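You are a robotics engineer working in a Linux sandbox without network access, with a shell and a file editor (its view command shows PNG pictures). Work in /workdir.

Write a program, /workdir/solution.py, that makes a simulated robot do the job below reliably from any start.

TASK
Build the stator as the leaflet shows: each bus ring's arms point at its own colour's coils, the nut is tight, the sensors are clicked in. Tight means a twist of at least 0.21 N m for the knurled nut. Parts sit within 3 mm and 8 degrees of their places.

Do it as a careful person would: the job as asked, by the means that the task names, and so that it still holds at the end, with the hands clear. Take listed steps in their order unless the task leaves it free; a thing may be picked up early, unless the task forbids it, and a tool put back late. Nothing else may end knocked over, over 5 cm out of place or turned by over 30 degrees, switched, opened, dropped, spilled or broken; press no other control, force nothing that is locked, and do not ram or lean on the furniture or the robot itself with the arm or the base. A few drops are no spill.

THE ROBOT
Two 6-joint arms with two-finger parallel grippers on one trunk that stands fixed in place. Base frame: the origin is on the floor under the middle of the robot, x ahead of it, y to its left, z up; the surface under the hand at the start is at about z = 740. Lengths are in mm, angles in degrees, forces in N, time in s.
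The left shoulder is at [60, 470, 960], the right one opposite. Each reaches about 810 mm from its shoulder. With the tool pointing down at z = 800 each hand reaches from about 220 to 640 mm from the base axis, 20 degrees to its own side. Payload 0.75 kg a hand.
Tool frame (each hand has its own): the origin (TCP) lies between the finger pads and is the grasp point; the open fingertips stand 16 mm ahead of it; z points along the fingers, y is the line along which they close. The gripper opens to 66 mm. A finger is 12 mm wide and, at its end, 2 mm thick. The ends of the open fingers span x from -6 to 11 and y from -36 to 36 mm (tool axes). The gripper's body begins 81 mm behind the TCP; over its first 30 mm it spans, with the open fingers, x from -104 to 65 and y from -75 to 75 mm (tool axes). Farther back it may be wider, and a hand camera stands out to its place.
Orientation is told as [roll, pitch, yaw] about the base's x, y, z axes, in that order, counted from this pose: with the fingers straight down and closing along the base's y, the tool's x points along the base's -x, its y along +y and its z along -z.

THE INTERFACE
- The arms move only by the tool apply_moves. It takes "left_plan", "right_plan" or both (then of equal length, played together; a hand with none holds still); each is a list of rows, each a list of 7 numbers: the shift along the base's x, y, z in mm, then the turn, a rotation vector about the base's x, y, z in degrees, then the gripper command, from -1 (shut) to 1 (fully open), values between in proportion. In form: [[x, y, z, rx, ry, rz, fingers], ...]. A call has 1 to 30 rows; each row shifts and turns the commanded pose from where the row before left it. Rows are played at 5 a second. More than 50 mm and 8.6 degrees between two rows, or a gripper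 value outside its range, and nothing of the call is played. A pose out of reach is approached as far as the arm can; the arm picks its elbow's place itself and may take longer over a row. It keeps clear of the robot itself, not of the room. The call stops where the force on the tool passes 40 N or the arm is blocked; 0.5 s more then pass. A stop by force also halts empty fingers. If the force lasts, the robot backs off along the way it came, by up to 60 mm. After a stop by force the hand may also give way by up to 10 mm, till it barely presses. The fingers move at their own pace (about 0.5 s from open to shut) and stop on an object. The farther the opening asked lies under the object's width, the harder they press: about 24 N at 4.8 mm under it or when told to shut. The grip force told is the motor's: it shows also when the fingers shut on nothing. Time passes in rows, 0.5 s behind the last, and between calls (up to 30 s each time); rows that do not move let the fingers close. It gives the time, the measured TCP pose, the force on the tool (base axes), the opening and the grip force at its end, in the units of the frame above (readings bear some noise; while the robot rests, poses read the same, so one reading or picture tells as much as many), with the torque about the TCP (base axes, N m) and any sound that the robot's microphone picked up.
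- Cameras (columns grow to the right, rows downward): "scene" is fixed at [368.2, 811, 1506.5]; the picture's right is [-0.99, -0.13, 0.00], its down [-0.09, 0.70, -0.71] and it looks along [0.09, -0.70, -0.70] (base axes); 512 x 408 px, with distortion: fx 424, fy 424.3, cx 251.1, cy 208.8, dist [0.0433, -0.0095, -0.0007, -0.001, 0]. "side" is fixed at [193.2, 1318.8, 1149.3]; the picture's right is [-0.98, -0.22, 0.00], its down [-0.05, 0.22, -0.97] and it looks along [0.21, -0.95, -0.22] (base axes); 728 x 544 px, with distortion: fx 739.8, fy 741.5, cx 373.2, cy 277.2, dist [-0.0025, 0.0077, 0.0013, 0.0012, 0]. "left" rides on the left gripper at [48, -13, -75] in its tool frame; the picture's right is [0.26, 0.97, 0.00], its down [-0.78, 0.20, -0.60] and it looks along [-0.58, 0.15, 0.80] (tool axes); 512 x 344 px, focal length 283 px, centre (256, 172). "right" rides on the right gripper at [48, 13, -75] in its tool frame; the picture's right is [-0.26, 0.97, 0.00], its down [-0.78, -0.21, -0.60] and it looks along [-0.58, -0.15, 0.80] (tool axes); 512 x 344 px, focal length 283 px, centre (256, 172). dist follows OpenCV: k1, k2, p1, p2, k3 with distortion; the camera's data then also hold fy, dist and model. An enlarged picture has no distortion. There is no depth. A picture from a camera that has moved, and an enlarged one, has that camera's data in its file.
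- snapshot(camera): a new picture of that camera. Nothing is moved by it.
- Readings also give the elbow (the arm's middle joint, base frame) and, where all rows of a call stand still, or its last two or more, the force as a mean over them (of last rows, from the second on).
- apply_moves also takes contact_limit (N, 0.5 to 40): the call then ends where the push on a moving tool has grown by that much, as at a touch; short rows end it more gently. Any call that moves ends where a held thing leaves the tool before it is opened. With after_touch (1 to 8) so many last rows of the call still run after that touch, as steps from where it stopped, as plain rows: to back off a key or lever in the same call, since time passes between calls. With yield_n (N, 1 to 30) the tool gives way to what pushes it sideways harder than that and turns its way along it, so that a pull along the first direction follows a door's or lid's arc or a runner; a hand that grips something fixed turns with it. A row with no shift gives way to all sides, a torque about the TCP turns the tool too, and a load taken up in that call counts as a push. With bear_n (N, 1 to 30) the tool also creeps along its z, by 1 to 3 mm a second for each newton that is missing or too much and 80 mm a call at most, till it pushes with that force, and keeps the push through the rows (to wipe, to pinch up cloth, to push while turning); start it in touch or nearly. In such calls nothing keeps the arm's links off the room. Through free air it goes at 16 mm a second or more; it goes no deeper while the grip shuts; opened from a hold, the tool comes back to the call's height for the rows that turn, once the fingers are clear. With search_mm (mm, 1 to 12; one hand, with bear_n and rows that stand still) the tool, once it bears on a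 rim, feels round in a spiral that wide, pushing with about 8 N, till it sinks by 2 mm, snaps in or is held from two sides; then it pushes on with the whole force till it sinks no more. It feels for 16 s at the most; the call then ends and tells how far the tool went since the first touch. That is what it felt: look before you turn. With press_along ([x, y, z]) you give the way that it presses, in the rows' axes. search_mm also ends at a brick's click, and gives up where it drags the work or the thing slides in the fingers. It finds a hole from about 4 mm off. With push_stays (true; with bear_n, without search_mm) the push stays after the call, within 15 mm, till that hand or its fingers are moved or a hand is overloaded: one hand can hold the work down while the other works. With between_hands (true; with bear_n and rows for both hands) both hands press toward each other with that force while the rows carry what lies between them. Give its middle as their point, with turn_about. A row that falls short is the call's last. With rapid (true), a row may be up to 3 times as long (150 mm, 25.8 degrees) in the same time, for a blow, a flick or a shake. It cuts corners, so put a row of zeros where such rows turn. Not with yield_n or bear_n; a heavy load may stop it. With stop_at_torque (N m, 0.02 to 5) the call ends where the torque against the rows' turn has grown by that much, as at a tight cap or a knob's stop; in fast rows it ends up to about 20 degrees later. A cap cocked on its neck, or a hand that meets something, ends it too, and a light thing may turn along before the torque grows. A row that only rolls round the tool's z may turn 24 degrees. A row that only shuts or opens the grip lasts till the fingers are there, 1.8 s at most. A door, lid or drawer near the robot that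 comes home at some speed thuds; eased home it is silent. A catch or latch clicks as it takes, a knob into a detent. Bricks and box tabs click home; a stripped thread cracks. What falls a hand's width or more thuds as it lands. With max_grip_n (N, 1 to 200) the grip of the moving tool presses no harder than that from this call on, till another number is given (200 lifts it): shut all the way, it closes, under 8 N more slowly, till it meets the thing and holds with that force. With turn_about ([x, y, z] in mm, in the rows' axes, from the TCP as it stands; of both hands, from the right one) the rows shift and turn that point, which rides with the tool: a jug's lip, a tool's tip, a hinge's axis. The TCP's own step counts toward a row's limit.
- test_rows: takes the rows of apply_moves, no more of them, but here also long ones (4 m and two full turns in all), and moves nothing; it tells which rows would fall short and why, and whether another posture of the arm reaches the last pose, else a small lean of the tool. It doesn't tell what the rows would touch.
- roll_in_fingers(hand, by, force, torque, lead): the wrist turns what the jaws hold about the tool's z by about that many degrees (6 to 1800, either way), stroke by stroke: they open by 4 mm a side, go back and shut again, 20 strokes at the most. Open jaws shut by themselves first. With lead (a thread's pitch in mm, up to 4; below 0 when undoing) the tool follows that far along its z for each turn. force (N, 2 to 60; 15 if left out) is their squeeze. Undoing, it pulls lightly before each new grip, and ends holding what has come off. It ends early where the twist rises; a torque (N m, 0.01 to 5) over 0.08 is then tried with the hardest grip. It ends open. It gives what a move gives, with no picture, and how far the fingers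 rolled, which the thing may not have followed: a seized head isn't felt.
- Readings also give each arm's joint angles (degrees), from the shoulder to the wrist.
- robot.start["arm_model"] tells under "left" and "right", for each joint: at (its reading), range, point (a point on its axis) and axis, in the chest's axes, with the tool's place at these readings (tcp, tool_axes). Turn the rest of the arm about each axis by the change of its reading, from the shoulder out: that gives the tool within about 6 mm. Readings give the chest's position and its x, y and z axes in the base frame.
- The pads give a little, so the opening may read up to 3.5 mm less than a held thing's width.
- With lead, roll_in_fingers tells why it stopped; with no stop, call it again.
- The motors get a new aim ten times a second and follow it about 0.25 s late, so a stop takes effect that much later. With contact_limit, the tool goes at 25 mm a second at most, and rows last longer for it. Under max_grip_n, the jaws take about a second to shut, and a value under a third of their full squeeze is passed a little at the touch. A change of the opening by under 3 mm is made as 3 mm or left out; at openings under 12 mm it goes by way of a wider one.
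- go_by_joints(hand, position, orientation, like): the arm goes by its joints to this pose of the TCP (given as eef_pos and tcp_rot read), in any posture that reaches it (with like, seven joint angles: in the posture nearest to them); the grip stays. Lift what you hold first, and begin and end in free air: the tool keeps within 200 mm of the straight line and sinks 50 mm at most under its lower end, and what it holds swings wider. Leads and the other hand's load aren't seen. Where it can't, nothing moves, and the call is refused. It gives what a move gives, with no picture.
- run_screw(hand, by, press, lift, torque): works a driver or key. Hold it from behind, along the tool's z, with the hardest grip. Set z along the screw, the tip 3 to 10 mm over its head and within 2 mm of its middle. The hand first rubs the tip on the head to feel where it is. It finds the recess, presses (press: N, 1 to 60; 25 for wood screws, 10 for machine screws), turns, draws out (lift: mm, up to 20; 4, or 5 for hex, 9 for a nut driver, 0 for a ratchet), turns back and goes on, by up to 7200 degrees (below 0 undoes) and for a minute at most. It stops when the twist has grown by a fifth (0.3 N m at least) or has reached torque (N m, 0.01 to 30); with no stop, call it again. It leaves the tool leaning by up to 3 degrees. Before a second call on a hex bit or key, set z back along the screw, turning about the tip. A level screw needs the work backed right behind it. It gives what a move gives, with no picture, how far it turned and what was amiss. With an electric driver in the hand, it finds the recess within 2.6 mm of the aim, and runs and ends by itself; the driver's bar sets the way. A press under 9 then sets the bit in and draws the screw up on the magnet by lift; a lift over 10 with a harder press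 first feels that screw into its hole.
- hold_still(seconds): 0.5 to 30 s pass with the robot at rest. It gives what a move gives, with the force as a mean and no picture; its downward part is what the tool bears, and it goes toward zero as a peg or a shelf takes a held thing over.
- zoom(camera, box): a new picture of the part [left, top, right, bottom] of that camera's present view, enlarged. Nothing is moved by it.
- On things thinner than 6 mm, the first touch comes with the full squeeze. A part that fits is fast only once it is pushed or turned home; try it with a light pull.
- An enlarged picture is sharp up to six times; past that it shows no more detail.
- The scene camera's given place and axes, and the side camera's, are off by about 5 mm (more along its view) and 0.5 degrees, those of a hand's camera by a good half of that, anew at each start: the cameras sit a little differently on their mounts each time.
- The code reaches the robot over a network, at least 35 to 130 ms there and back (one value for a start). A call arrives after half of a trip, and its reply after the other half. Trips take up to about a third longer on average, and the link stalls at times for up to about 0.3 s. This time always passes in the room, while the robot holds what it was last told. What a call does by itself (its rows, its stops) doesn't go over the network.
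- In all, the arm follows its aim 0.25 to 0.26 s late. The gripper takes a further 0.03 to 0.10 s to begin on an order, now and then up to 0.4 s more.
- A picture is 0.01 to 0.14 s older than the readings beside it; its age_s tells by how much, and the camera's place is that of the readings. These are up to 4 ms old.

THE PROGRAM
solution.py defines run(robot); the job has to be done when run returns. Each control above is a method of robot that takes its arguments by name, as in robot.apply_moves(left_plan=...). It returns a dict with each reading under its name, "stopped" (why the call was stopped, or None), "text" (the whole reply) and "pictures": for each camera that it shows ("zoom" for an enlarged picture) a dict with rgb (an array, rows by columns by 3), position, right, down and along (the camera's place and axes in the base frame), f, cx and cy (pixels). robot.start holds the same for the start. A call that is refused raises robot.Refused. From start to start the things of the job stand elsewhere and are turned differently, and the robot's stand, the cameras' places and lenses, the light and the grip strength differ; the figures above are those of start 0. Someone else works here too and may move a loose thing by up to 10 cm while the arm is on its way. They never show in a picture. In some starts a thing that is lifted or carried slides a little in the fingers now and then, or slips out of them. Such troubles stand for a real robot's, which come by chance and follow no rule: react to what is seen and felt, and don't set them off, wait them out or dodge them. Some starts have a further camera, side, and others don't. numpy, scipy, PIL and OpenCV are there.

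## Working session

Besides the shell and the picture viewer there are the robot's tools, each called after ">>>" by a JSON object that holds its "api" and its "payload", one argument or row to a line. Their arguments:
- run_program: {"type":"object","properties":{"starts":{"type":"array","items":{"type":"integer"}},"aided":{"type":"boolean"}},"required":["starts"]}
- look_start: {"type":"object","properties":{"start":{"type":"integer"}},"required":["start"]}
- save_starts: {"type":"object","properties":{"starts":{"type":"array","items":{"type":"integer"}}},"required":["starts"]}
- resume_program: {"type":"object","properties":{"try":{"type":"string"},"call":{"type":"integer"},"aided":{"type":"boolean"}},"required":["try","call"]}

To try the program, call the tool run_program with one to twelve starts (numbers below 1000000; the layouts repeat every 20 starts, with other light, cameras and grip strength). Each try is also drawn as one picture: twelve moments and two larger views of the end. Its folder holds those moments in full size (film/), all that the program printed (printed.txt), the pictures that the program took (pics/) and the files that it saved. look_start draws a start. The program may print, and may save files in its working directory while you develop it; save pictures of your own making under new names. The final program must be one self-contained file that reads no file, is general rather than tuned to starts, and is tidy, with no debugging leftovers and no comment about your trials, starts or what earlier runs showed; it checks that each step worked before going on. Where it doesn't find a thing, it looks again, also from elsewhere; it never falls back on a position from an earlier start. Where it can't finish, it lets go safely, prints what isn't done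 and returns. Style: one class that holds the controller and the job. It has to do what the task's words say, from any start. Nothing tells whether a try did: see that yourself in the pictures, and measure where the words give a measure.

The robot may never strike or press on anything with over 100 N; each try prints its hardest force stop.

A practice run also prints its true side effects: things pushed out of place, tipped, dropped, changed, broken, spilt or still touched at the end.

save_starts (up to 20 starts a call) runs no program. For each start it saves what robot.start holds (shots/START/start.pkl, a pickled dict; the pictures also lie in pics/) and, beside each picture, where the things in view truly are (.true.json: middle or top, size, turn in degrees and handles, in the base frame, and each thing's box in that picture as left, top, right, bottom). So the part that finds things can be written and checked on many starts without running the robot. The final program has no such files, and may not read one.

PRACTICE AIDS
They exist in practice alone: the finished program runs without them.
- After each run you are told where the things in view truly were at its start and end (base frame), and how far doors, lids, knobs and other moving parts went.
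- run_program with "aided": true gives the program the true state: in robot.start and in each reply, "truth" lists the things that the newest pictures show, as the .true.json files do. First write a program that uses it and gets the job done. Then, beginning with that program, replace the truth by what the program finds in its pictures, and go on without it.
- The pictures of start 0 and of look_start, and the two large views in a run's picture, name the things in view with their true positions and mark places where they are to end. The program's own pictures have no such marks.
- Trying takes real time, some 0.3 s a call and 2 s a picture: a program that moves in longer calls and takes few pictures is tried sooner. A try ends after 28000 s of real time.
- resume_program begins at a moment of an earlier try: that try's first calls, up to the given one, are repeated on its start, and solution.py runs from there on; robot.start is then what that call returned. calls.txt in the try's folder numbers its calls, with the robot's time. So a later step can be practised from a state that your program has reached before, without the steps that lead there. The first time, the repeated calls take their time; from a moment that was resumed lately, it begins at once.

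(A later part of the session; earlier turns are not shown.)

```bash
cd /workdir && cat dev/cls_see.py
```

```text
from plan import *  # dev


class StatorBuilder:
    """Drives both arms, keeps track of what lies where, and builds the stator."""

    def __init__(self, robot):
        self.robot = robot
        start = robot.start
        self.arms = {hand: arm_geometry(start["arm_model"][hand], start["chest position"]) for hand in HANDS}
        self.sounds = ""
        self.take(start)
        self.command = dict(self.read)
        self.aim = dict(self.joints)
        self.opening = {hand: 66.0 for hand in HANDS}
        self.lead = {hand: np.zeros((2, 6)) for hand in HANDS}
        views = {hand: make_view(start["pictures"][hand]) for hand in HANDS}
        self.lenses = {hand: {key: views[hand][key] for key in ("f", "centre", "free")} for hand in HANDS}
        self.told = {hand: inv(self.read[hand]) @ views[hand]["pose"] for hand in HANDS}
        self.mounts = {hand: inv(TIP) @ self.told[hand] for hand in HANDS}
        self.mats = {hand: np.array([125.0, 137.0, 126.0]) for hand in HANDS}
        self.last_sighted = dict(self.joints)
        self.spans = {hand: np.arange(24) + 24 * k for k, hand in enumerate(HANDS)}
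        self.state = np.zeros(48)
        self.covariance = np.diag(np.tile(np.r_[ERROR_SPREAD, SLACK_SPREAD], 2) ** 2)
        self.things, self.refuted, self.stator, self.held = [], [], None, None
        self.mat_votes, self.pale_votes = np.zeros(MAP_SIZE), np.zeros(MAP_SIZE)
        self.bench, self.backdrop = np.zeros(MAP_SIZE, bool), np.zeros(MAP_SIZE, np.float32)
        self.parked = {hand: True for hand in HANDS}

    def take(self, reply):
        self.reply = reply
        self.sounds += reply.get("heard") or ""
        turns = {hand: Rotation.from_euler("xyz", reply[hand + "_tcp_rot"], degrees=True) for hand in HANDS}
        self.read = {hand: pose(reply[hand + "_eef_pos"], turns[hand].as_matrix() @ DOWN) for hand in HANDS}
        self.joints = {hand: inverse(self.arms[hand], self.read[hand]) for hand in HANDS}

    # ---- Where the hands and the things truly are: one filter for the arms' errors and the things' places.

    def corrections(self, hand, errors=None):
        errors = self.state[self.spans[hand]] if errors is None else errors
        shoulder = self.arms[hand][0]
        return (pose(shoulder + errors[6:9], errors[9:12]) @ pose(-shoulder), errors[:6] + errors[18:],
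                TIP @ pose(errors[12:15], errors[15:18]))

    def tip(self, hand, joints=None, errors=None):
        """The pose of the middle between the fingertips."""
        base, offsets, tool = self.corrections(hand, errors)
        return base @ forward(self.arms[hand], (self.joints[hand] if joints is None else joints) + offsets) @ tool

    def joints_for(self, hand, tip):
        base, offsets, tool = self.corrections(hand)
        return inverse(self.arms[hand], inv(base) @ tip @ inv(tool)) - offsets

    def camera(self, view, errors=None):
        return self.tip(view["hand"], view["joints"], errors) @ self.mounts[view["hand"]]

    def place_of(self, thing):
        if thing is self.held:
            return self.tip(thing.hand) @ thing.grip
        if thing.seat is not None:
            return self.place_of(self.stator) @ thing.seat
        x, y, yaw = self.state[thing.span]
        return flat(x, y, TABLE, yaw) @ thing.rest

    def add_thing(self, kind, colour, place, rest):
        thing = SimpleNamespace(number=len(self.state), kind=kind, colour=colour, seat=None, goal=None, match=0.0,
                                failures=0.0, drives=0, span=len(self.state) + np.arange(3))
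        self.state, self.covariance = np.pad(self.state, (0, 3)), np.pad(self.covariance, (0, 3))
        self.things.append(thing)
        self.set_place(thing, place, rest)
        return thing

    def set_place(self, thing, place, rest, spread=8.0):
        """Enters where a thing lies. Without a rest, it has tumbled and may lean anyhow."""
        thing.tumbled = rest is None
        thing.rest = pose(-np.r_[place[:2, 3], TABLE]) @ place if thing.tumbled else rest
        ground = place @ inv(thing.rest)
        self.state[thing.span] = [*ground[:2, 3], yaw_of(ground)]
        self.covariance[thing.span] = self.covariance[:, thing.span] = 0
        self.covariance[thing.span, thing.span] = spread ** 2

    def expect(self, view, thing):
        """A thing's pose in a view, its covariance, and how that pose goes with the filter's state."""
        span, place = self.spans[view["hand"]], self.place_of(thing)
        frame = inv(self.camera(view)) @ place
        rates = np.zeros((6, len(self.state)))
        for index, nudge in zip(span[:18], np.eye(24)):
            rates[:, index] = offset(frame, inv(self.camera(view, self.state[span] + 0.1 * nudge)) @ place) / 0.1
        rates[:, span[18:]] = rates[:, span[:6]]
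        ground = place @ inv(thing.rest)
        for index, nudge in zip(thing.span, (pose((0.1, 0, 0)) @ ground, pose((0, 0.1, 0)) @ ground,
                                             ground @ flat(0, 0, 0, 0.1))):
            rates[:, index] = offset(place, nudge @ thing.rest) / 0.1
        own = SHAPE_SPREAD * (1 if thing is self.stator else [1.5, 1.5, 2, 5, 5, 5]) + 4 * thing.tumbled
        return frame, rates @ self.covariance @ rates.T + np.diag(own ** 2), rates

    def shape_of(self, thing):
        parts = [moved(part.seat, SHAPES[part.kind]) for part in self.things if part.seat is not None]
        return join(SHAPES["stator"], *parts) if thing.kind == "stator" else SHAPES[thing.kind]

    def sight(self, view, thing):
        """Fits a known thing in a view and learns from it. Gives how well it matched, 0 if not at all."""
        frame, spread, rates = self.expect(view, thing)
        shape = self.shape_of(thing)
        doubt = np.sqrt(np.trace(spread[:3, :3])) * view["f"] / max(np.linalg.norm(frame[:3, 3]), 50)
        guess = slide_search(view, shape, frame, 4 + 2.5 * doubt)[1]
        fit = fit_edges(view, shape, guess, 4 * spread, anchor=frame)
        change, weight = offset(frame, fit["pose"]), np.linalg.inv(spread)
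        self.note("sight", view, thing, fit, change, change @ weight @ change)  # log
        if fit["match"] < GOOD_MATCH[thing.kind] or fit["count"] < 25 or change @ weight @ change > 60:
            return 0.0
        gain = self.covariance @ rates.T @ weight
        self.state = self.state + gain @ change
        self.covariance = self.covariance - gain @ (spread - np.linalg.inv(fit["info"] / 4 + weight)) @ gain.T
        if thing.tumbled:
            self.set_place(thing, self.camera(view) @ fit["pose"], None, 2.0)
        view["seen"].append(thing)
        thing.match = fit["match"]
        return fit["match"]

    # ---- Looking

    def picture(self, hand):
        view = make_view(self.robot.snapshot(camera=hand)["pictures"][hand])
        self.joints[hand] = inverse(self.arms[hand], view["pose"] @ inv(self.told[hand]))
        view.update(hand=hand, joints=self.joints[hand], opening=self.reply[hand + "_opening"], seen=[])
        return view

    def prepare(self, view):
        """Masks the fingers, sorts the colours, and lets the filter forget the slack of the last posture."""
        hand = view["hand"]
        for hull in finger_hulls(view["opening"]):
            view["free"][silhouette(view, carry(inv(self.mounts[hand]), hull), 4)] = 0
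        pixels = np.argwhere(view["free"][::4, ::4])[:, ::-1] * 4.0
        ground = on_level(view, self.camera(view), pixels, TABLE)
        bare = (np.abs(ground[:, 0] - 465) < 175) & (np.abs(ground[:, 1] - 100) < 450)
        if self.stator:
            bare &= np.linalg.norm(ground - self.place_of(self.stator)[:3, 3], axis=1) > 150
        if bare.sum() > 300:
            self.mats[hand] = np.median(lookup(view["image"], pixels[bare]), 0)
        view["paint"] = paint(view, self.mats[hand])
        slack = self.spans[hand][18:]
        kept = np.exp(-np.abs(view["joints"] - self.last_sighted[hand]).max() / 12)
        self.state[slack] *= kept
        self.covariance[slack] *= kept
        self.covariance[:, slack] *= kept
        self.covariance[slack, slack] += (1 - kept ** 2) * SLACK_SPREAD ** 2
        self.last_sighted[hand] = view["joints"]
        return view

    def calibrate_mount(self, hand, views):
        """Finds the camera's true place from where it sees the hand's own fingertips."""
        guess, shifts = inv(self.mounts[hand]), []
        for view in views:
            outline = finger_outline(view["opening"])
            fit = fit_edges(view, outline, slide_search(view, outline, guess, 25)[1],
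                            [5, 5, 5, 0.02, 0.02, 0.02], anchor=guess)
            shifts.append((fit["match"], offset(fit["pose"], guess)[:3]))
            del view["layers"]
        best = sorted(shifts, key=lambda shift: -shift[0])[:3]
        self.note("mount", hand, shifts)  # log
        self.mounts[hand] = pose(np.median([shift for _, shift in best], 0)) @ self.mounts[hand]

    def best_pose(self, view, kind, spot, rests):
        """Tries these ways for a part to rest on the bench near a spot. Gives score, colour, place and rest."""
        camera, shape, results = self.camera(view), SHAPES[kind], []
        pixel, height = project(view, carry(inv(camera), spot)), 1 + self.doubt(view["hand"])
        reach = (30 if kind == "holder" else 14) * view["f"] / np.linalg.norm(spot - camera[:3, 3])
        for rest in rests:
            x, y, _ = on_level(view, camera, pixel, TABLE + 0.7 * carry(rest, CORES[kind])[:, 2].max())
            tries = [slide_search(view, shape, inv(camera) @ flat(x, y, TABLE, yaw) @ rest, reach)
                     for yaw in range(0, PERIODS[kind] if rest[2, 2] > 0.9 else 360, 15)]
            turn = np.kron(np.eye(2), rest[:3, :3])
            spread = turn.T @ np.diag(np.square([6, 6, height, 0.7, 0.7, 10])) @ turn
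            for _, frame in sorted(tries, key=lambda one: -one[0])[:3]:
                fit = fit_edges(view, shape, inv(camera) @ self.rested(camera @ frame, rest, camera[:3, 3]), spread, SHARP)
                results.append((*likeness(view, kind, fit, True), self.rested(camera @ fit["pose"], rest, camera[:3, 3]), rest))
        return max(results, key=lambda result: result[0])

    def tumbled_pose(self, view, kind, spot):
        """Like best_pose, for a part that may have fallen anyhow, also onto other things."""
        camera, shape, results = self.camera(view), SHAPES[kind], []
        pixel, half = project(view, carry(inv(camera), spot)), 4 + MIDDLES[kind].max() / 2
        ray = np.array([on_level(view, camera, pixel, TABLE + level) for level in np.arange(90 + half, half - 1, -3)])
        under = grown(self.heights(*self.loose()), 6)[cells(ray)] + TABLE + half + 0.1 >= ray[:, 2]
        middle = ray[np.argmax(under & (ray[:, 2] < camera[2, 3] - 30))]
        reach = 18 * view["f"] / np.linalg.norm(middle - camera[:3, 3])
        tries = [slide_search(view, shape, inv(camera) @ flat(*middle, yaw) @ lean, reach)
                 for lean in LEANS[kind] for yaw in range(0, 360, 18)]
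        for _, frame in sorted(tries, key=lambda one: -one[0])[:30]:
            for _ in range(2):
                fit = fit_edges(view, shape, frame, [5, 5, 5, 10, 10, 10], SHARP)
                frame = fit["pose"]
            score, colour = likeness(view, kind, fit, False)
            sunk, sight = max(TABLE - carry(camera @ frame, CORNERS[kind])[:, 2].min(), 0), middle - camera[:3, 3]
            results.append((score - ODD_PENALTY - sunk / 100, colour, pose(sight * sunk / sight[2]) @ camera @ frame, None))
        return max(results, key=lambda result: result[0])

    def doubt(self, hand):
        """How far the height of a hand may be off."""
        span, joints = self.spans[hand], self.last_sighted[hand]
        rates = [self.tip(hand, joints, self.state[span] + nudge)[2, 3] for nudge in np.eye(24)]
        rates = np.array(rates) - self.tip(hand, joints)[2, 3]
        return float(np.sqrt(rates @ self.covariance[np.ix_(span, span)] @ rates))

    @staticmethod
    def rested(place, rest, eye):
        """The pose on the bench that looks from the eye like this one."""
        ground = place @ inv(rest)
        sight = ground[:3, 3] - eye
        x, y, _ = eye + sight * (TABLE - eye[2]) / sight[2]
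        return flat(x, y, TABLE, yaw_of(ground)) @ rest

    def find_stator(self, view):
        camera, shape, best = self.camera(view), SHAPES["stator"], {"match": 0.0}
        for x, y in disc_centres(view, camera, 91, TABLE + 10):
            tries = [slide_search(view, shape, inv(camera) @ flat(x, y, TABLE, yaw), 12) for yaw in range(0, 30, 5)]
            frame = max(tries, key=lambda one: one[0])[1]
            fit = fit_edges(view, shape, frame, [8, 8, 8, 2, 2, 5], widths=(5, 4, 3, 2, 1.4, 1, 0.7))
            if fit["count"] > 250 and fit["match"] > best["match"]:
                best = fit
        if best["match"] < 0.4:
            return
        tab = np.array([[x, y, 12.8] for x in (97, 123) for y in (-52, -20, 20, 52)])
        frames = [best["pose"] @ flat(0, 0, 0, 30 * k) for k in range(12)]
        pixels = np.array([project(view, carry(frame, tab)) for frame in frames])
        colours = lookup(view["paint"].astype(np.float32), pixels.round())
        votes = np.where(is_free(view, pixels), 1.0 * (colours == PAINTS.index("pale"))
                         - (colours == PAINTS.index("mat")), 0).sum(1)
        frame = frames[np.argmax(votes)]
        self.note("stator", view, best, votes)  # log
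        if votes.max() >= 3 and votes.max() >= np.sort(votes)[-2] + 2:
            place = self.rested(camera @ frame, UPRIGHT, camera[:3, 3])
            if self.stator:
                self.set_place(self.stator, place, UPRIGHT)
            else:
                self.stator = self.add_thing("stator", None, place, UPRIGHT)
            self.sight(view, self.stator)

    def outline(self, view, thing, margin=3):
        return silhouette(view, carry(inv(self.camera(view)) @ self.place_of(thing), CORNERS[thing.kind]), margin)

    def check_grip(self, view):
        """Measures how the held part sits in the fingers, and hides it from further searches."""
        thing, to_camera = self.held, inv(self.mounts[view["hand"]])
        turn = np.kron(np.eye(2), thing.grip[:3, :3])
        spread, fits = turn.T @ np.diag(np.square([4, 1, 4, 2, 10, 5])) @ turn, []
        for tilt in (0, -12, 12):
            frame = to_camera @ pose(turn=(0, tilt, 0)) @ thing.grip
            guess = slide_search(view, SHAPES[thing.kind], frame, 15)[1]
            fits.append(fit_edges(view, SHAPES[thing.kind], guess, spread, anchor=frame))
        fit = max(fits, key=lambda one: one["match"] - 0.05 * (one is not fits[0]))
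        self.note("grip", view, thing, fit, offset(thing.grip, inv(to_camera) @ fit["pose"]))  # log
        if fit["match"] > GOOD_MATCH[thing.kind] - 0.1:
            thing.grip = inv(to_camera) @ fit["pose"]
            view["seen"].append(thing)
        view["free"][self.outline(view, thing, 4)] = 0
        view.pop("layers", None)

    def check_stator(self, view):
        if self.stator:
            frame = inv(self.camera(view)) @ self.place_of(self.stator)
            if len(edge_points(view, SHAPES["stator"], frame)[0]) > 80 and self.sight(view, self.stator):
                return
        self.find_stator(view)

    def check_pockets(self, view, holder):
        """Looks for the white dots of sensors that stand in the holder."""
        for along in (-36, 0, 36):
            place = self.place_of(holder) @ flat(along, 0, 0, 90) @ POCKET
            if any(np.linalg.norm((self.place_of(thing) - place)[:2, 3]) < 12 for thing in self.loose()):
                continue
            frame = inv(self.camera(view)) @ place
            shown, inside, _, _ = appearance(view, "sensor", frame)
            dot = silhouette(view, carry(frame, np.c_[ngon(4, 8), np.full(8, 33.9)]))
            if shown > 0.7:  # log
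                self.note("pocket", view, along, inside["dark"], paint_shares(view, dot))  # log
            if shown > 0.7 and inside["dark"] > 0.6 and 0.12 < paint_shares(view, dot)["pale"] < 0.7:
                self.sight(view, self.add_thing("sensor", None, place, POCKET))

    def take_stock(self, view):
        """Checks the things that a view should show, and adds those that it shows besides."""
        camera = self.camera(view)
        known = np.zeros(view["free"].shape, bool)
        for thing in self.things:
            if thing is self.stator or thing.seat is not None:
                known |= self.outline(view, thing)
        for thing in [thing for thing in self.things if thing.seat is None and thing not in (self.stator, self.held)]:
            shown, inside, _, _ = appearance(view, thing.kind, inv(camera) @ self.place_of(thing))
            match = self.sight(view, thing) if shown > 0.5 else None
            if match == 0 and shown > 0.7 and inside["mat"] > 0.6:
                self.things.remove(thing)
            elif match and match < SURE_MATCH and shown > 0.7 and thing.kind == "coil":
                self.discover(view, ["coil"], self.place_of(thing)[:3, 3] + [0, 0, 15], match)
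            if match and thing.kind == "holder":
                self.check_pockets(view, thing)
            if shown > 0 and match != 0:
                known |= self.outline(view, thing)
        for colour in ("red", "yellow", "blue", "pale", "dark"):
            for spot, area in patches(view, camera, colour, known):
                kinds = [kind for kind, (colours, low, high) in LOOKS.items() if colour in colours and low < area < high]
                if kinds:
                    self.discover(view, kinds, spot)
        for holder, sensor in product([thing for thing in self.things if thing.kind == "holder"], self.loose("sensor")):
            x, y, _ = np.abs((inv(self.place_of(holder)) @ self.place_of(sensor))[:3, 3])
            astray = sensor is not self.held and sensor.rest is not POCKET and not sensor.tumbled
            if x < 64 and y < 17 and astray and sensor in self.things:
                self.things.remove(sensor)
        view["known"] = known

    def discover(self, view, kinds, spot, rival=0.0, fallen=False):
        """Enters the part that lies at a spot, in place of any that was thought to lie there."""
        found = [(kind, *self.best_pose(view, kind, spot, (RESTS if fallen else USUAL_RESTS)[kind])) for kind in kinds]
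        if fallen and found[0][1] < SURE_MATCH - ODD_PENALTY:
            found.append((kinds[0], *self.tumbled_pose(view, kinds[0], spot)))
        kind, score, colour, place, rest = max(found, key=lambda one: one[1])
        self.note("discover", view, spot, found)  # log
        colour = colour if kind in ("coil", "ring") else None
        near = [thing for thing in self.things if thing not in (self.stator, self.held)
                and np.linalg.norm(carry(self.place_of(thing), MIDDLES[thing.kind]) - carry(place, MIDDLES[kind])) < 18
                and (rest is not None or (thing.kind, thing.colour) == (kind, colour))]
        if score < max(0.42, rival + 0.03) or any(thing.seat is not None or (thing.kind != kind and thing in view["seen"])
                                                 for thing in near):
            return
        self.things = [thing for thing in self.things if thing not in near]
        thing = self.add_thing(kind, colour, place, rest)
        if self.sight(view, thing) and kind == "holder":
            self.check_pockets(view, thing)

    def hunt(self, view):
        """Looks for the missing parts by their colours, however and on whatever they lie."""
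        camera = self.camera(view)
        for kind, colour in self.missing():
            for shade in [colour] if colour else LOOKS.get(kind, [()])[0]:
                known = np.zeros(view["free"].shape, bool)
                for thing in self.things:
                    if thing is self.stator:
                        for piece in STATOR_PIECES.get(shade, []):
                            known |= silhouette(view, carry(inv(camera) @ self.place_of(thing), piece), 2)
                    elif shade in ([thing.colour] if thing.colour else LOOKS[thing.kind][0]):
                        known |= self.outline(view, thing, 2)
                spots = [spot for spot, area in patches(view, camera, shade, known)
                         if 0.6 * LOOKS[kind][1] < area < 1.3 * LOOKS[kind][2]
                         and sum(np.linalg.norm(spot[:2] - other) < 25 for other in self.refuted) < 2]
                for spot in spots[:3]:
                    if (kind, colour) in self.missing():
                        self.discover(view, [kind], spot, fallen=True)

    def chart(self, view):
        """Maps the bench mat, and the leaflet or wall that rises behind it."""
        view["free"][view["known"]] = 0
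        for votes, colour in ((self.mat_votes, "mat"), (self.pale_votes, "pale")):
            share, shown = from_above(view, self.camera(view), np.float32(view["paint"] == PAINTS.index(colour)), TABLE)
            votes += share * shown
        mat = (self.mat_votes > 0.7).astype(np.uint8)
        tall = cv2.morphologyEx(np.uint8(self.pale_votes > 3 * self.mat_votes + 0.5), cv2.MORPH_CLOSE, np.ones((9, 9)))
        tall = cv2.morphologyEx(tall, cv2.MORPH_OPEN, np.ones((20, 40)))
        behind = np.maximum.accumulate((tall > 0) & (np.cumsum(mat, 0) > 60), 0)
        self.backdrop = np.minimum(2.2 * CELL * np.cumsum(behind, 0), 300).astype(np.float32)
        mat = cv2.morphologyEx(mat, cv2.MORPH_OPEN, np.ones((5, 5)))
        mat[(self.heights() > 0) & (PLATFORM == 0)] = 1
        self.bench = (cv2.morphologyEx(mat, cv2.MORPH_CLOSE, np.ones((40, 40))) > 0) & ~behind

    def study(self, view, hunt=False):
        self.prepare(view)
        if self.held:
            self.check_grip(view)
        self.check_stator(view)
        if hunt:
            self.hunt(view)
        self.take_stock(view)
        self.note("view", view)  # log
        return view

    def look(self, hand):
        return self.study(self.picture(hand))

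    def outlooks(self, hand):
        """Poses for looking over the bench, each with the ground that it shows."""
        view = dict(self.lenses[hand], free=self.lenses[hand]["free"].copy())
        for hull in finger_hulls(66):
            view["free"][silhouette(view, carry(inv(self.mounts[hand]), hull), 4)] = 0
        view["free"] = cv2.erode(view["free"], np.ones((35, 35)), borderValue=0)
        ground = np.dstack([MAP_POINTS, np.full(MAP_SIZE, TABLE)])[::10, ::10]
        side = 1 if hand == "right" else -1
        for heading, out, turn, pitch in product(range(-30, 76, 15), (260, 340, 420, 490), (-45, 0, 45), (-18, 0)):
            x, y, _ = self.arms[hand][0] + rot((0, 0, side * heading)) @ (out, 0, 0)
            tip = tool_pose((x, y, TABLE + 200), side * heading + turn, pitch)
            if x > 200 and np.isfinite(self.strain(hand, tip)):
                seen = carry(inv(tip @ self.mounts[hand]), ground)
                yield hand, tip, is_free(view, project(view, seen)) & (seen[..., 2] > 0) & (np.linalg.norm(seen, axis=2) < 460)

    def scan(self, wanted, hands=HANDS):
        """Takes the picture that shows most of the wanted ground, and strikes that ground off."""
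        hand, tip, shown = max((outlook for hand in hands for outlook in self.outlooks(hand)),
                               key=lambda outlook: wanted[outlook[2]].sum() * (0.85 if self.parked[outlook[0]] else 1))
        wanted[shown] *= 0.08
        self.opening[hand] = 66.0
        self.travel(hand, tip, 30.0)
        return self.picture(hand)

    def ground_near(self, middle, spread):
        within = (self.ranges(SPOTS).min(0) < 740) & (SPOTS[..., 0] > BENCH_EDGE)
        return np.exp(-0.5 * ((SPOTS - middle) ** 2).sum(2) / spread ** 2) * within

    def ranges(self, spots):
        """How far these spots lie from each shoulder."""
        return np.array([np.linalg.norm(spots - self.arms[hand][0][:2], axis=-1) for hand in HANDS])

    def missing(self):
        """The kinds of things of which fewer are known than the job takes."""
        wanted = [("stator", None, [UPRIGHT])] + STEPS
        return [(kind, colour) for kind, colour, seats in wanted
                if sum((thing.kind, thing.colour) == (kind, colour) for thing in self.things) < len(seats)]

    def survey(self):
        """Looks over the whole bench with both hands' cameras."""
        for hand in HANDS:
            self.go_to(hand, inverse(self.arms[hand], tool_pose(PARK[hand], 0)))
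        wanted = self.ground_near((470, 80), 330)
        views = [self.scan(wanted, [hand]) for hand in HANDS for _ in range(4)]
        for hand in HANDS:
            self.calibrate_mount(hand, [view for view in views if view["hand"] == hand])
        for view in sorted(views, key=lambda view: -len(disc_centres(view, self.camera(view), 91, TABLE + 10))):
            self.chart(self.study(view))
        for _ in range(8):
            if not self.missing():
                break
            self.chart(self.study(self.scan(wanted), hunt=True))

    def search(self, middle):
        """Looks round a place, and farther and farther from it, until nothing is missing."""
        wanted = self.ground_near(middle, 90) + 0.01 * self.ground_near(middle, 400)
        for _ in range(10):
            self.chart(self.study(self.scan(wanted), hunt=True))
            if not self.missing():
                break
```

```bash
cd /workdir && cat dev/cls_move.py dev/cls_plan.py
```

```text
    # ---- Moving

    def leads(self, hand, joints):
        return trailing(self.arms[hand], joints) + self.lead[hand]

    def go_to(self, hand, aim):
        """Sets the joints' aims outright, so that the commanded pose is known exactly."""
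        target = forward(self.arms[hand], aim)
        turn = Rotation.from_matrix(target[:3, :3] @ DOWN).as_euler("xyz", degrees=True)
        try:
            self.take(self.robot.go_by_joints(hand=hand, position=target[:3, 3].tolist(), orientation=turn.tolist(),
                                              like=self.reply[hand + "_joint angles"]))
        except self.robot.Refused as refusal:
            self.note("refused", refusal)  # log
            self.command[hand], self.aim[hand] = self.read[hand], self.joints[hand]
        else:
            self.command[hand], self.aim[hand] = target, aim

    def play(self, hand, rows, **options):
        """Plays rows; where the robot stops them, holds the arm there and raises Trouble."""
        for k in range(0, len(rows), 30):
            try:
                self.take(self.robot.apply_moves(**{hand + "_plan": rows[k:k + 30]}, **options))
                stop = self.reply["stopped"] or (self.lost_hold() and "the part has left the fingers")
            except self.robot.Refused as refusal:
                stop = str(refusal)
            if stop:
                self.go_to(hand, self.joints[hand] + self.leads(hand, self.joints[hand]).mean(0))
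                raise Trouble(stop)

    def lost_hold(self):
        return self.held is not None and self.reply[self.held.hand + "_opening"] < 0.8 * NARROWEST[self.held.kind]

    def line(self, hand, start, end, step):
        """Joint angles that take the fingertips straight from one posture to another, easing out."""
        shares = np.linspace(0, 1, 9)
        tips = [self.tip(hand, start + share * (end - start)) for share in shares]
        turn = 8 * max(np.linalg.norm(row_between(a, b)[3:]) for a, b in zip(tips, tips[1:]))
        first, shift = tips[0][:3, 3], tips[-1][:3, 3] - tips[0][:3, 3]
        steps = np.ones(int(np.ceil(max(np.linalg.norm(shift) / step, turn / 7.5) + 0.6)))
        steps[-1] = 0.35
        path = []
        for share in np.cumsum(steps) / steps.sum():
            blend = start + share * (end - start)
            joints = self.joints_for(hand, pose(first + share * shift, self.tip(hand, blend)[:3, :3]))
            path.append(joints if limit_margins(joints).min() > 0 and np.abs(joints - blend).max() < 60 else blend)
        return path

    def rows_to(self, hand, aim, force=(0, 0, 0)):
        self.aim[hand] = aim
        aim = aim + bending(self.arms[hand], aim, force)
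        target = forward(self.arms[hand], aim.clip(JOINT_LOW - 4, JOINT_HIGH + 1))
        row, self.command[hand] = row_between(self.command[hand], target), target
        parts = int(np.ceil(max(np.linalg.norm(row[:3]) / 49.5, np.linalg.norm(row[3:]) / 8.5, 0.5)))
        return [[*map(float, row / parts), self.opening[hand] / 33 - 1]] * parts

    def follow(self, hand, path, force=(0, 0, 0)):
        """Plays a path of joint angles, leading each joint against sag and friction. Gives each joint's last step."""
        reached, run, rows = self.joints[hand], np.zeros(6), []
        for joints in path:
            change, (back, on) = joints - reached, self.leads(hand, joints)
            moving = np.abs(change) > 0.03
            run, reached = np.where(moving, change, run), np.where(moving, joints, reached)
            rows += self.rows_to(hand, np.where(moving, joints + np.where(change > 0, on, back), self.aim[hand]), force)
        self.play(hand, rows)
        return run

    def move(self, hand, *goals, via=(), step=44.0, learn=np.inf, force=(0, 0, 0)):
        """Takes the fingertips through these poses, pushing with a force, and gives the miss as a shift and a turn.

        The joints' leads learn from the miss; one over learn counts as a touch instead."""
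        path = [self.joints[hand], *via]
        for goal in goals:
            path += self.line(hand, path[-1], self.joints_for(hand, goal).clip(JOINT_LOW, JOINT_HIGH), step)
        run = self.follow(hand, path[1:], force)
        miss = row_between(goals[-1], self.tip(hand))
        self.note("move", hand, miss, self.aim[hand] - self.joints[hand], run, self.leads(hand, path[-1]), learn, len(path) - 1)  # log
        if np.linalg.norm(miss[:3]) < learn:
            lag = (path[-1] - self.joints[hand]).clip(-1, 1) * (run != 0) * (np.abs(run) < 2.5)
            lag[1:3] *= 1.0 if path[-1][2] > STRETCHED else 0.3
            self.lead[hand] = (self.lead[hand] + lag * np.where([run < 0, run > 0], 0.45, 0.2)).clip(-1.1, 1.1)
        return miss

    def settle(self, hand, goal, within, tries):
        """Moves to a pose and corrects until the readings agree with it, asking less with each try."""
        for bound in within * (1 + 0.3 * np.arange(tries)):
            miss = self.move(hand, goal, step=15.0, learn=9.0)
            if np.linalg.norm(miss[:2]) < bound and abs(miss[2]) < max(bound, 1.5) and np.abs(miss[3:]).max() < 1.2 * bound:
                break
        return miss

    def relax(self, hand):
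        """Stops pushing, where the hand is."""
        self.play(hand, self.rows_to(hand, self.joints[hand] + self.leads(hand, self.joints[hand]).mean(0)))

    def roll(self, hand, angle, step, **options):
        """Turns the last joint alone to an angle."""
        by = angle - self.aim[hand][5]
        count = int(np.ceil(abs(by) / step + 1e-6))
        row = [0.0, 0.0, 0.0, *map(float, self.command[hand][:3, 2] * by / count), self.opening[hand] / 33 - 1]
        self.command[hand], self.aim[hand] = self.command[hand] @ flat(0, 0, 0, by), np.r_[self.aim[hand][:5], angle]
        self.play(hand, [row] * count, **options)

    def fingers(self, hand, opening):
        """Opens or shuts the fingers. A brief touch on the way, which reads as a lost hold, doesn't stop them."""
        self.opening[hand] = float(np.clip(opening, 0, 66))
        rows = [[0.0] * 6 + [self.opening[hand] / 33 - 1]]
        try:
            self.play(hand, rows)
        except Trouble:
            self.play(hand, rows)
        return self.reply[hand + "_opening"]

    def travel(self, hand, goal, margin=12.0):
        """Goes to a pose, no higher over the things between than it has to. The other arm makes room first."""
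        other = HANDS[hand == "left"]
        if not self.parked[other]:
            self.park(other)
        self.parked[hand] = False
        self.cross(hand, goal, margin)

    def cross(self, hand, goal, margin):
        start, heights = self.tip(hand), grown(self.heights(), 14)
        path = [self.joints[hand]] + self.line(hand, self.joints[hand], self.joints_for(hand, goal), 8.0)
        tips = np.array([self.tip(hand, joints) for joints in path])
        points = np.vstack([BODY, finger_points(self.opening[hand])])
        if self.held:
            points = np.vstack([points, carry(self.held.grip, CORNERS[self.held.kind])])
            open_mat = (grown(~self.bench, 40) == 0) & (heights < 27)
            ways = [low_way(tips, bow, heights, open_mat, points, margin) for bow in BOWS]
            for _, way in sorted(ways, key=lambda one: one[0]):
                joints = self.joints_for(hand, way)
                if limit_margins(joints).min() > 0.5 and np.abs(joints - path).max() < 60:
                    rise = self.line(hand, path[0], joints[0], CARRY_STEP) if way[0, 2, 3] > start[2, 3] + 1 else []
                    return self.move(hand, goal, via=rise + evenly(way, joints), step=CARRY_STEP)
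        lacking = margin - clearance(heights, tips[1:], points)
        height = (tips[1:, 2, 3] + lacking)[lacking > 0].max(initial=0)
        over = [raised(end, height - end[2, 3]) for end in (start, goal) if height > end[2, 3]]
        self.move(hand, *over, goal, step=CARRY_STEP if self.held else 44.0)

    def park(self, hand):
        self.parked[hand] = True
        self.cross(hand, tool_pose(PARK[hand], 0), 25.0)
    # ---- Planning

    def loose(self, kind=None, colour=None):
        return [thing for thing in self.things if thing.seat is None and thing.kind in ENTRIES
                and (kind is None or (thing.kind, thing.colour) == (kind, colour))]

    def heights(self, *without):
        heights = np.maximum(self.backdrop, PLATFORM)
        for thing in self.things:
            if thing is not self.held and thing not in without:
                raise_heights(heights, thing.kind, self.place_of(thing))
        return heights

    def strain(self, hand, tips):
        """How near to its limits an arm comes for these poses; infinite beyond them."""
        margins = limit_margins(self.joints_for(hand, tips))
        cost = (np.maximum(1 - margins / SOFT_MARGIN, 0) ** 2).sum(-1)
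        return np.where((margins < HARD_MARGIN).any(-1), np.inf, cost)

    def grasp_costs(self, grasps, places, heights):
        """How awkward each grasp is for each hand at each place, as [hand, place, grasp]."""
        fine, coarse = grown(heights, 4), grown(heights, 14)
        costs = np.full((2, len(places), len(grasps)), np.inf, np.float32)
        for index, grasp in enumerate(grasps):
            ups = places[:, 2, :3] @ grasp.pose[:3, :3]
            at = np.flatnonzero((ups[:, 2] < -0.45) & (np.abs(ups[:, 1]) < grasp.slant))
            if len(at):
                tips = places[at] @ grasp.pose
                strains = np.array([np.maximum(self.strain(hand, tips), self.strain(hand, tips @ LOOK_BACK)) for hand in HANDS])
                reached = np.isfinite(strains).any(0)
                at, strains, tips = at[reached], strains[:, reached], tips[reached]
                fingers = finger_points(grasp.opening)
                body = np.minimum(clearance(coarse, tips, BODY), clearance(coarse, tips @ LOOK_BACK, BODY))
                cost = grasp.cost + 1.5 * (1 + tips[:, 2, 2]) + 0.5 * (clearance(coarse, tips, fingers) < 0)
                brush = np.maximum(0.3 - clearance(fine, tips, fingers), 0)
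                cost += np.maximum(20 - body, 0) / 40 + np.minimum(4 * brush, 2) + brush / 2
                costs[:, at, index] = np.where((body > 4) & (brush < 3.5), cost + strains, np.inf)
        return costs

    def seat_options(self, thing, seat):
        period = max(PERIODS[thing.kind], 30)
        return [seat @ flat(0, 0, 0, yaw) for yaw in range(0, 360, period)]

    def seat_costs(self, thing, seats):
        """How awkward it is for the left hand to bring a part to each seat with each grasp, as [seat, grasp]."""
        grasps, places = GRASPS[thing.kind], self.place_of(self.stator) @ np.array(seats)
        costs, coarse = np.full((len(seats), len(grasps)), np.inf), grown(np.maximum(self.backdrop, PLATFORM), 14)
        for index, grasp in enumerate(grasps):
            if grasp.final:
                tips = places @ grasp.pose
                costs[:, index] = np.maximum(self.strain("left", tips), self.strain("left", raised(tips, 60)))
                costs[clearance(coarse, tips, BODY) < 4, index] = np.inf
                if thing.kind == "nut":
                    costs[:, index] += np.abs(self.joints_for("left", tips)[:, 5]) / 200
        return costs

    def free_places(self, thing, heights):
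        """Poses in which a part may be put down near its place or between the arms, and how cramped they are."""
        free = self.bench & (heights < 1)
        room = CELL * cv2.distanceTransform(free.astype(np.uint8), cv2.DIST_L2, 5)[::10, ::10] - RADII[thing.kind]
        away = np.linalg.norm(SPOTS - self.place_of(thing)[:2, 3], axis=2)
        sparse = np.indices(away.shape).sum(0) % 2 == 0
        usable = (room > 10) & ((self.ranges(SPOTS).max(0) < 690) | (sparse & (away < 260))) & (away > 15)
        rests = RESTS[thing.kind][:1 if self.place_of(thing)[2, 2] > 0.9 else 3 if thing.kind == "sensor" else 2]
        turned = [flat(0, 0, 0, yaw) @ rest for rest in rests
                  for yaw in range(0, max(PERIODS[thing.kind], 30) if rest[2, 2] > 0.9 else 360, 30)]
        places = np.array([pose((x, y, TABLE)) for x, y in SPOTS[usable]]).reshape(-1, 1, 4, 4) @ np.array(turned)
        cramped = np.maximum(35 - room[usable], 0) / 40 + away[usable] / 1500 + np.maximum(np.abs(SPOTS[usable, 0] - 460) - 150, 0) / 100
        return places.reshape(-1, 4, 4), np.repeat(cramped, len(turned))

    def route(self, thing, seats=None, keep_out=None, direct=False):
        """The first hop on the cheapest way of a part to one of these seats, or else to a handier place.

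        A part that the left hand can't take upright as it lies gets there by way of places on the bench."""
        grasps, heights = GRASPS[thing.kind], self.heights(thing)
        now = self.grasp_costs(grasps, self.place_of(thing)[None], heights)[:, 0] + thing.failures
        finish = np.full(now.shape, np.inf)
        hop = SimpleNamespace(cost=np.inf, thing=thing, hand="left", index=0, place=None, seat=None)
        if seats:
            options = [(seat, option) for seat in seats for option in self.seat_options(thing, seat)]
            at_seats = self.seat_costs(thing, [option for _, option in options])
            finish[0], hop.index = at_seats.min(0), np.argmin(now[0] + at_seats.min(0))
            hop.cost, hop.seat = now[0, hop.index] + finish[0, hop.index], options[np.argmin(at_seats[:, hop.index])]
        else:
            finish[0] = [0 if grasp.final else np.inf for grasp in grasps]
        places, cramped = self.free_places(thing, heights)
        if direct or hop.cost < DETOUR or not len(places) or not np.isfinite(now).any():
            return hop
        plain = np.array([grasp.plain for grasp in grasps])
        useful = np.union1d(np.flatnonzero(plain), np.argsort(np.where(plain, np.inf, now.min(0)))[:16])
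        costs, onward = self.grasp_costs([grasps[index] for index in useful], places, heights), finish[:, useful]
        for _ in range(4):
            ready = 1 + cramped + np.minimum((costs + onward[:, None]).min((0, 2)), np.inf if seats else 9)
            via = costs + ready[:, None]
            onward = np.minimum(onward, via.min(1))
        if keep_out is not None:
            via[:, grown(keep_out, RADII[thing.kind] + 10)[cells(places[:, :3, 3])] > 0] = np.inf
        totals = now[:, useful] + via.min(1)
        if totals.min() < hop.cost:
            side, best = np.unravel_index(np.argmin(totals), totals.shape)
            hop.cost, hop.hand, hop.index = totals.min(), HANDS[side], useful[best]
            hop.seat, hop.place = None, places[np.argmin(via[side, :, best])]
        return hop

    def shared_ground(self, spots, spare=0.0):
        """Which of these spots both hands can work on."""
        left, right = self.ranges(spots) - spare
        return (left < 580) & (right < 650) & (spots[..., 0] > BENCH_EDGE + 60 - spare)

    def stator_circles(self):
        return [(carry(self.place_of(self.stator), (x, y, 0))[:2], radius) for x, y, radius in STATOR_CIRCLES]

    def overreach(self, shifts):
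        """Were the stator shifted so: by how much a seat would lie out of easy reach, or room to hand parts over lack."""
        shoulder, (_, upper, fore, *_) = self.arms["left"]
        seats = carry(self.place_of(self.stator), [seat[:3, 3] for *_, seats in STEPS for seat in seats])
        beyond = np.linalg.norm(seats[:, None, :2] + shifts - shoulder[:2], axis=2).max(0) - 0.965 * (upper + fore)
        shared = SPOTS[self.shared_ground(SPOTS)][:, None]
        room = np.min([np.linalg.norm(shared - middle - shifts, axis=2) - radius for middle, radius in self.stator_circles()], 0)
        return np.maximum(beyond, 48 - room.max(0))

    def stator_way(self):
        """The handiest pull that brings the stator into reach, the parts in its way, and the ground it sweeps."""
        taken = [yaw_of(thing.seat) for thing in self.things if thing.kind == "coil" and thing.seat is not None]
        teeth = [angle for angle in range(15, 360, 30) if all(abs(wrap(angle - other)) > 40 for other in taken)]
        if not teeth:
            raise Trouble("the stator stands out of reach")
        pulls = np.array([*product(teeth, range(20, 400, 10))])
        shifts = pulls[:, 1:] * np.array(headings(*pulls[:, 0] + yaw_of(self.place_of(self.stator))))[:, :2]
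        beyond = self.overreach(shifts)
        pulls, shifts = (one[beyond <= max(-12, beyond.min())] for one in (pulls, shifts))
        circles = self.stator_circles()
        things = [thing for thing in self.things if thing.seat is None and thing is not self.stator]
        middles = np.array([self.place_of(thing)[:2, 3] for thing in things]).reshape(-1, 2)
        gaps = np.min([to_segments(middles, middle, shifts) - radius for middle, radius in circles], 0)
        hits = gaps - np.array([RADII[thing.kind] for thing in things]).reshape(-1, 1) < 8
        room = CELL * cv2.distanceTransform(self.bench.astype(np.uint8), cv2.DIST_L2, 5)
        overhang = np.max([radius - room[cells(middle + shifts)] for middle, radius in circles], 0).clip(0)
        weights = np.array([100 if thing.kind in ENTRIES else 5000 for thing in things])
        best = np.argmin(np.linalg.norm(shifts, axis=1) + weights @ hits + 20 * overhang - 0.3 * shifts[:, 1])
        swept = np.any([to_segments(MAP_POINTS.reshape(-1, 2), middle, shifts[[best]]) < radius + 5
                        for middle, radius in circles], 0)
        return pulls[best], [thing for thing, hit in zip(things, hits[:, best]) if hit], swept.reshape(MAP_SIZE)
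```

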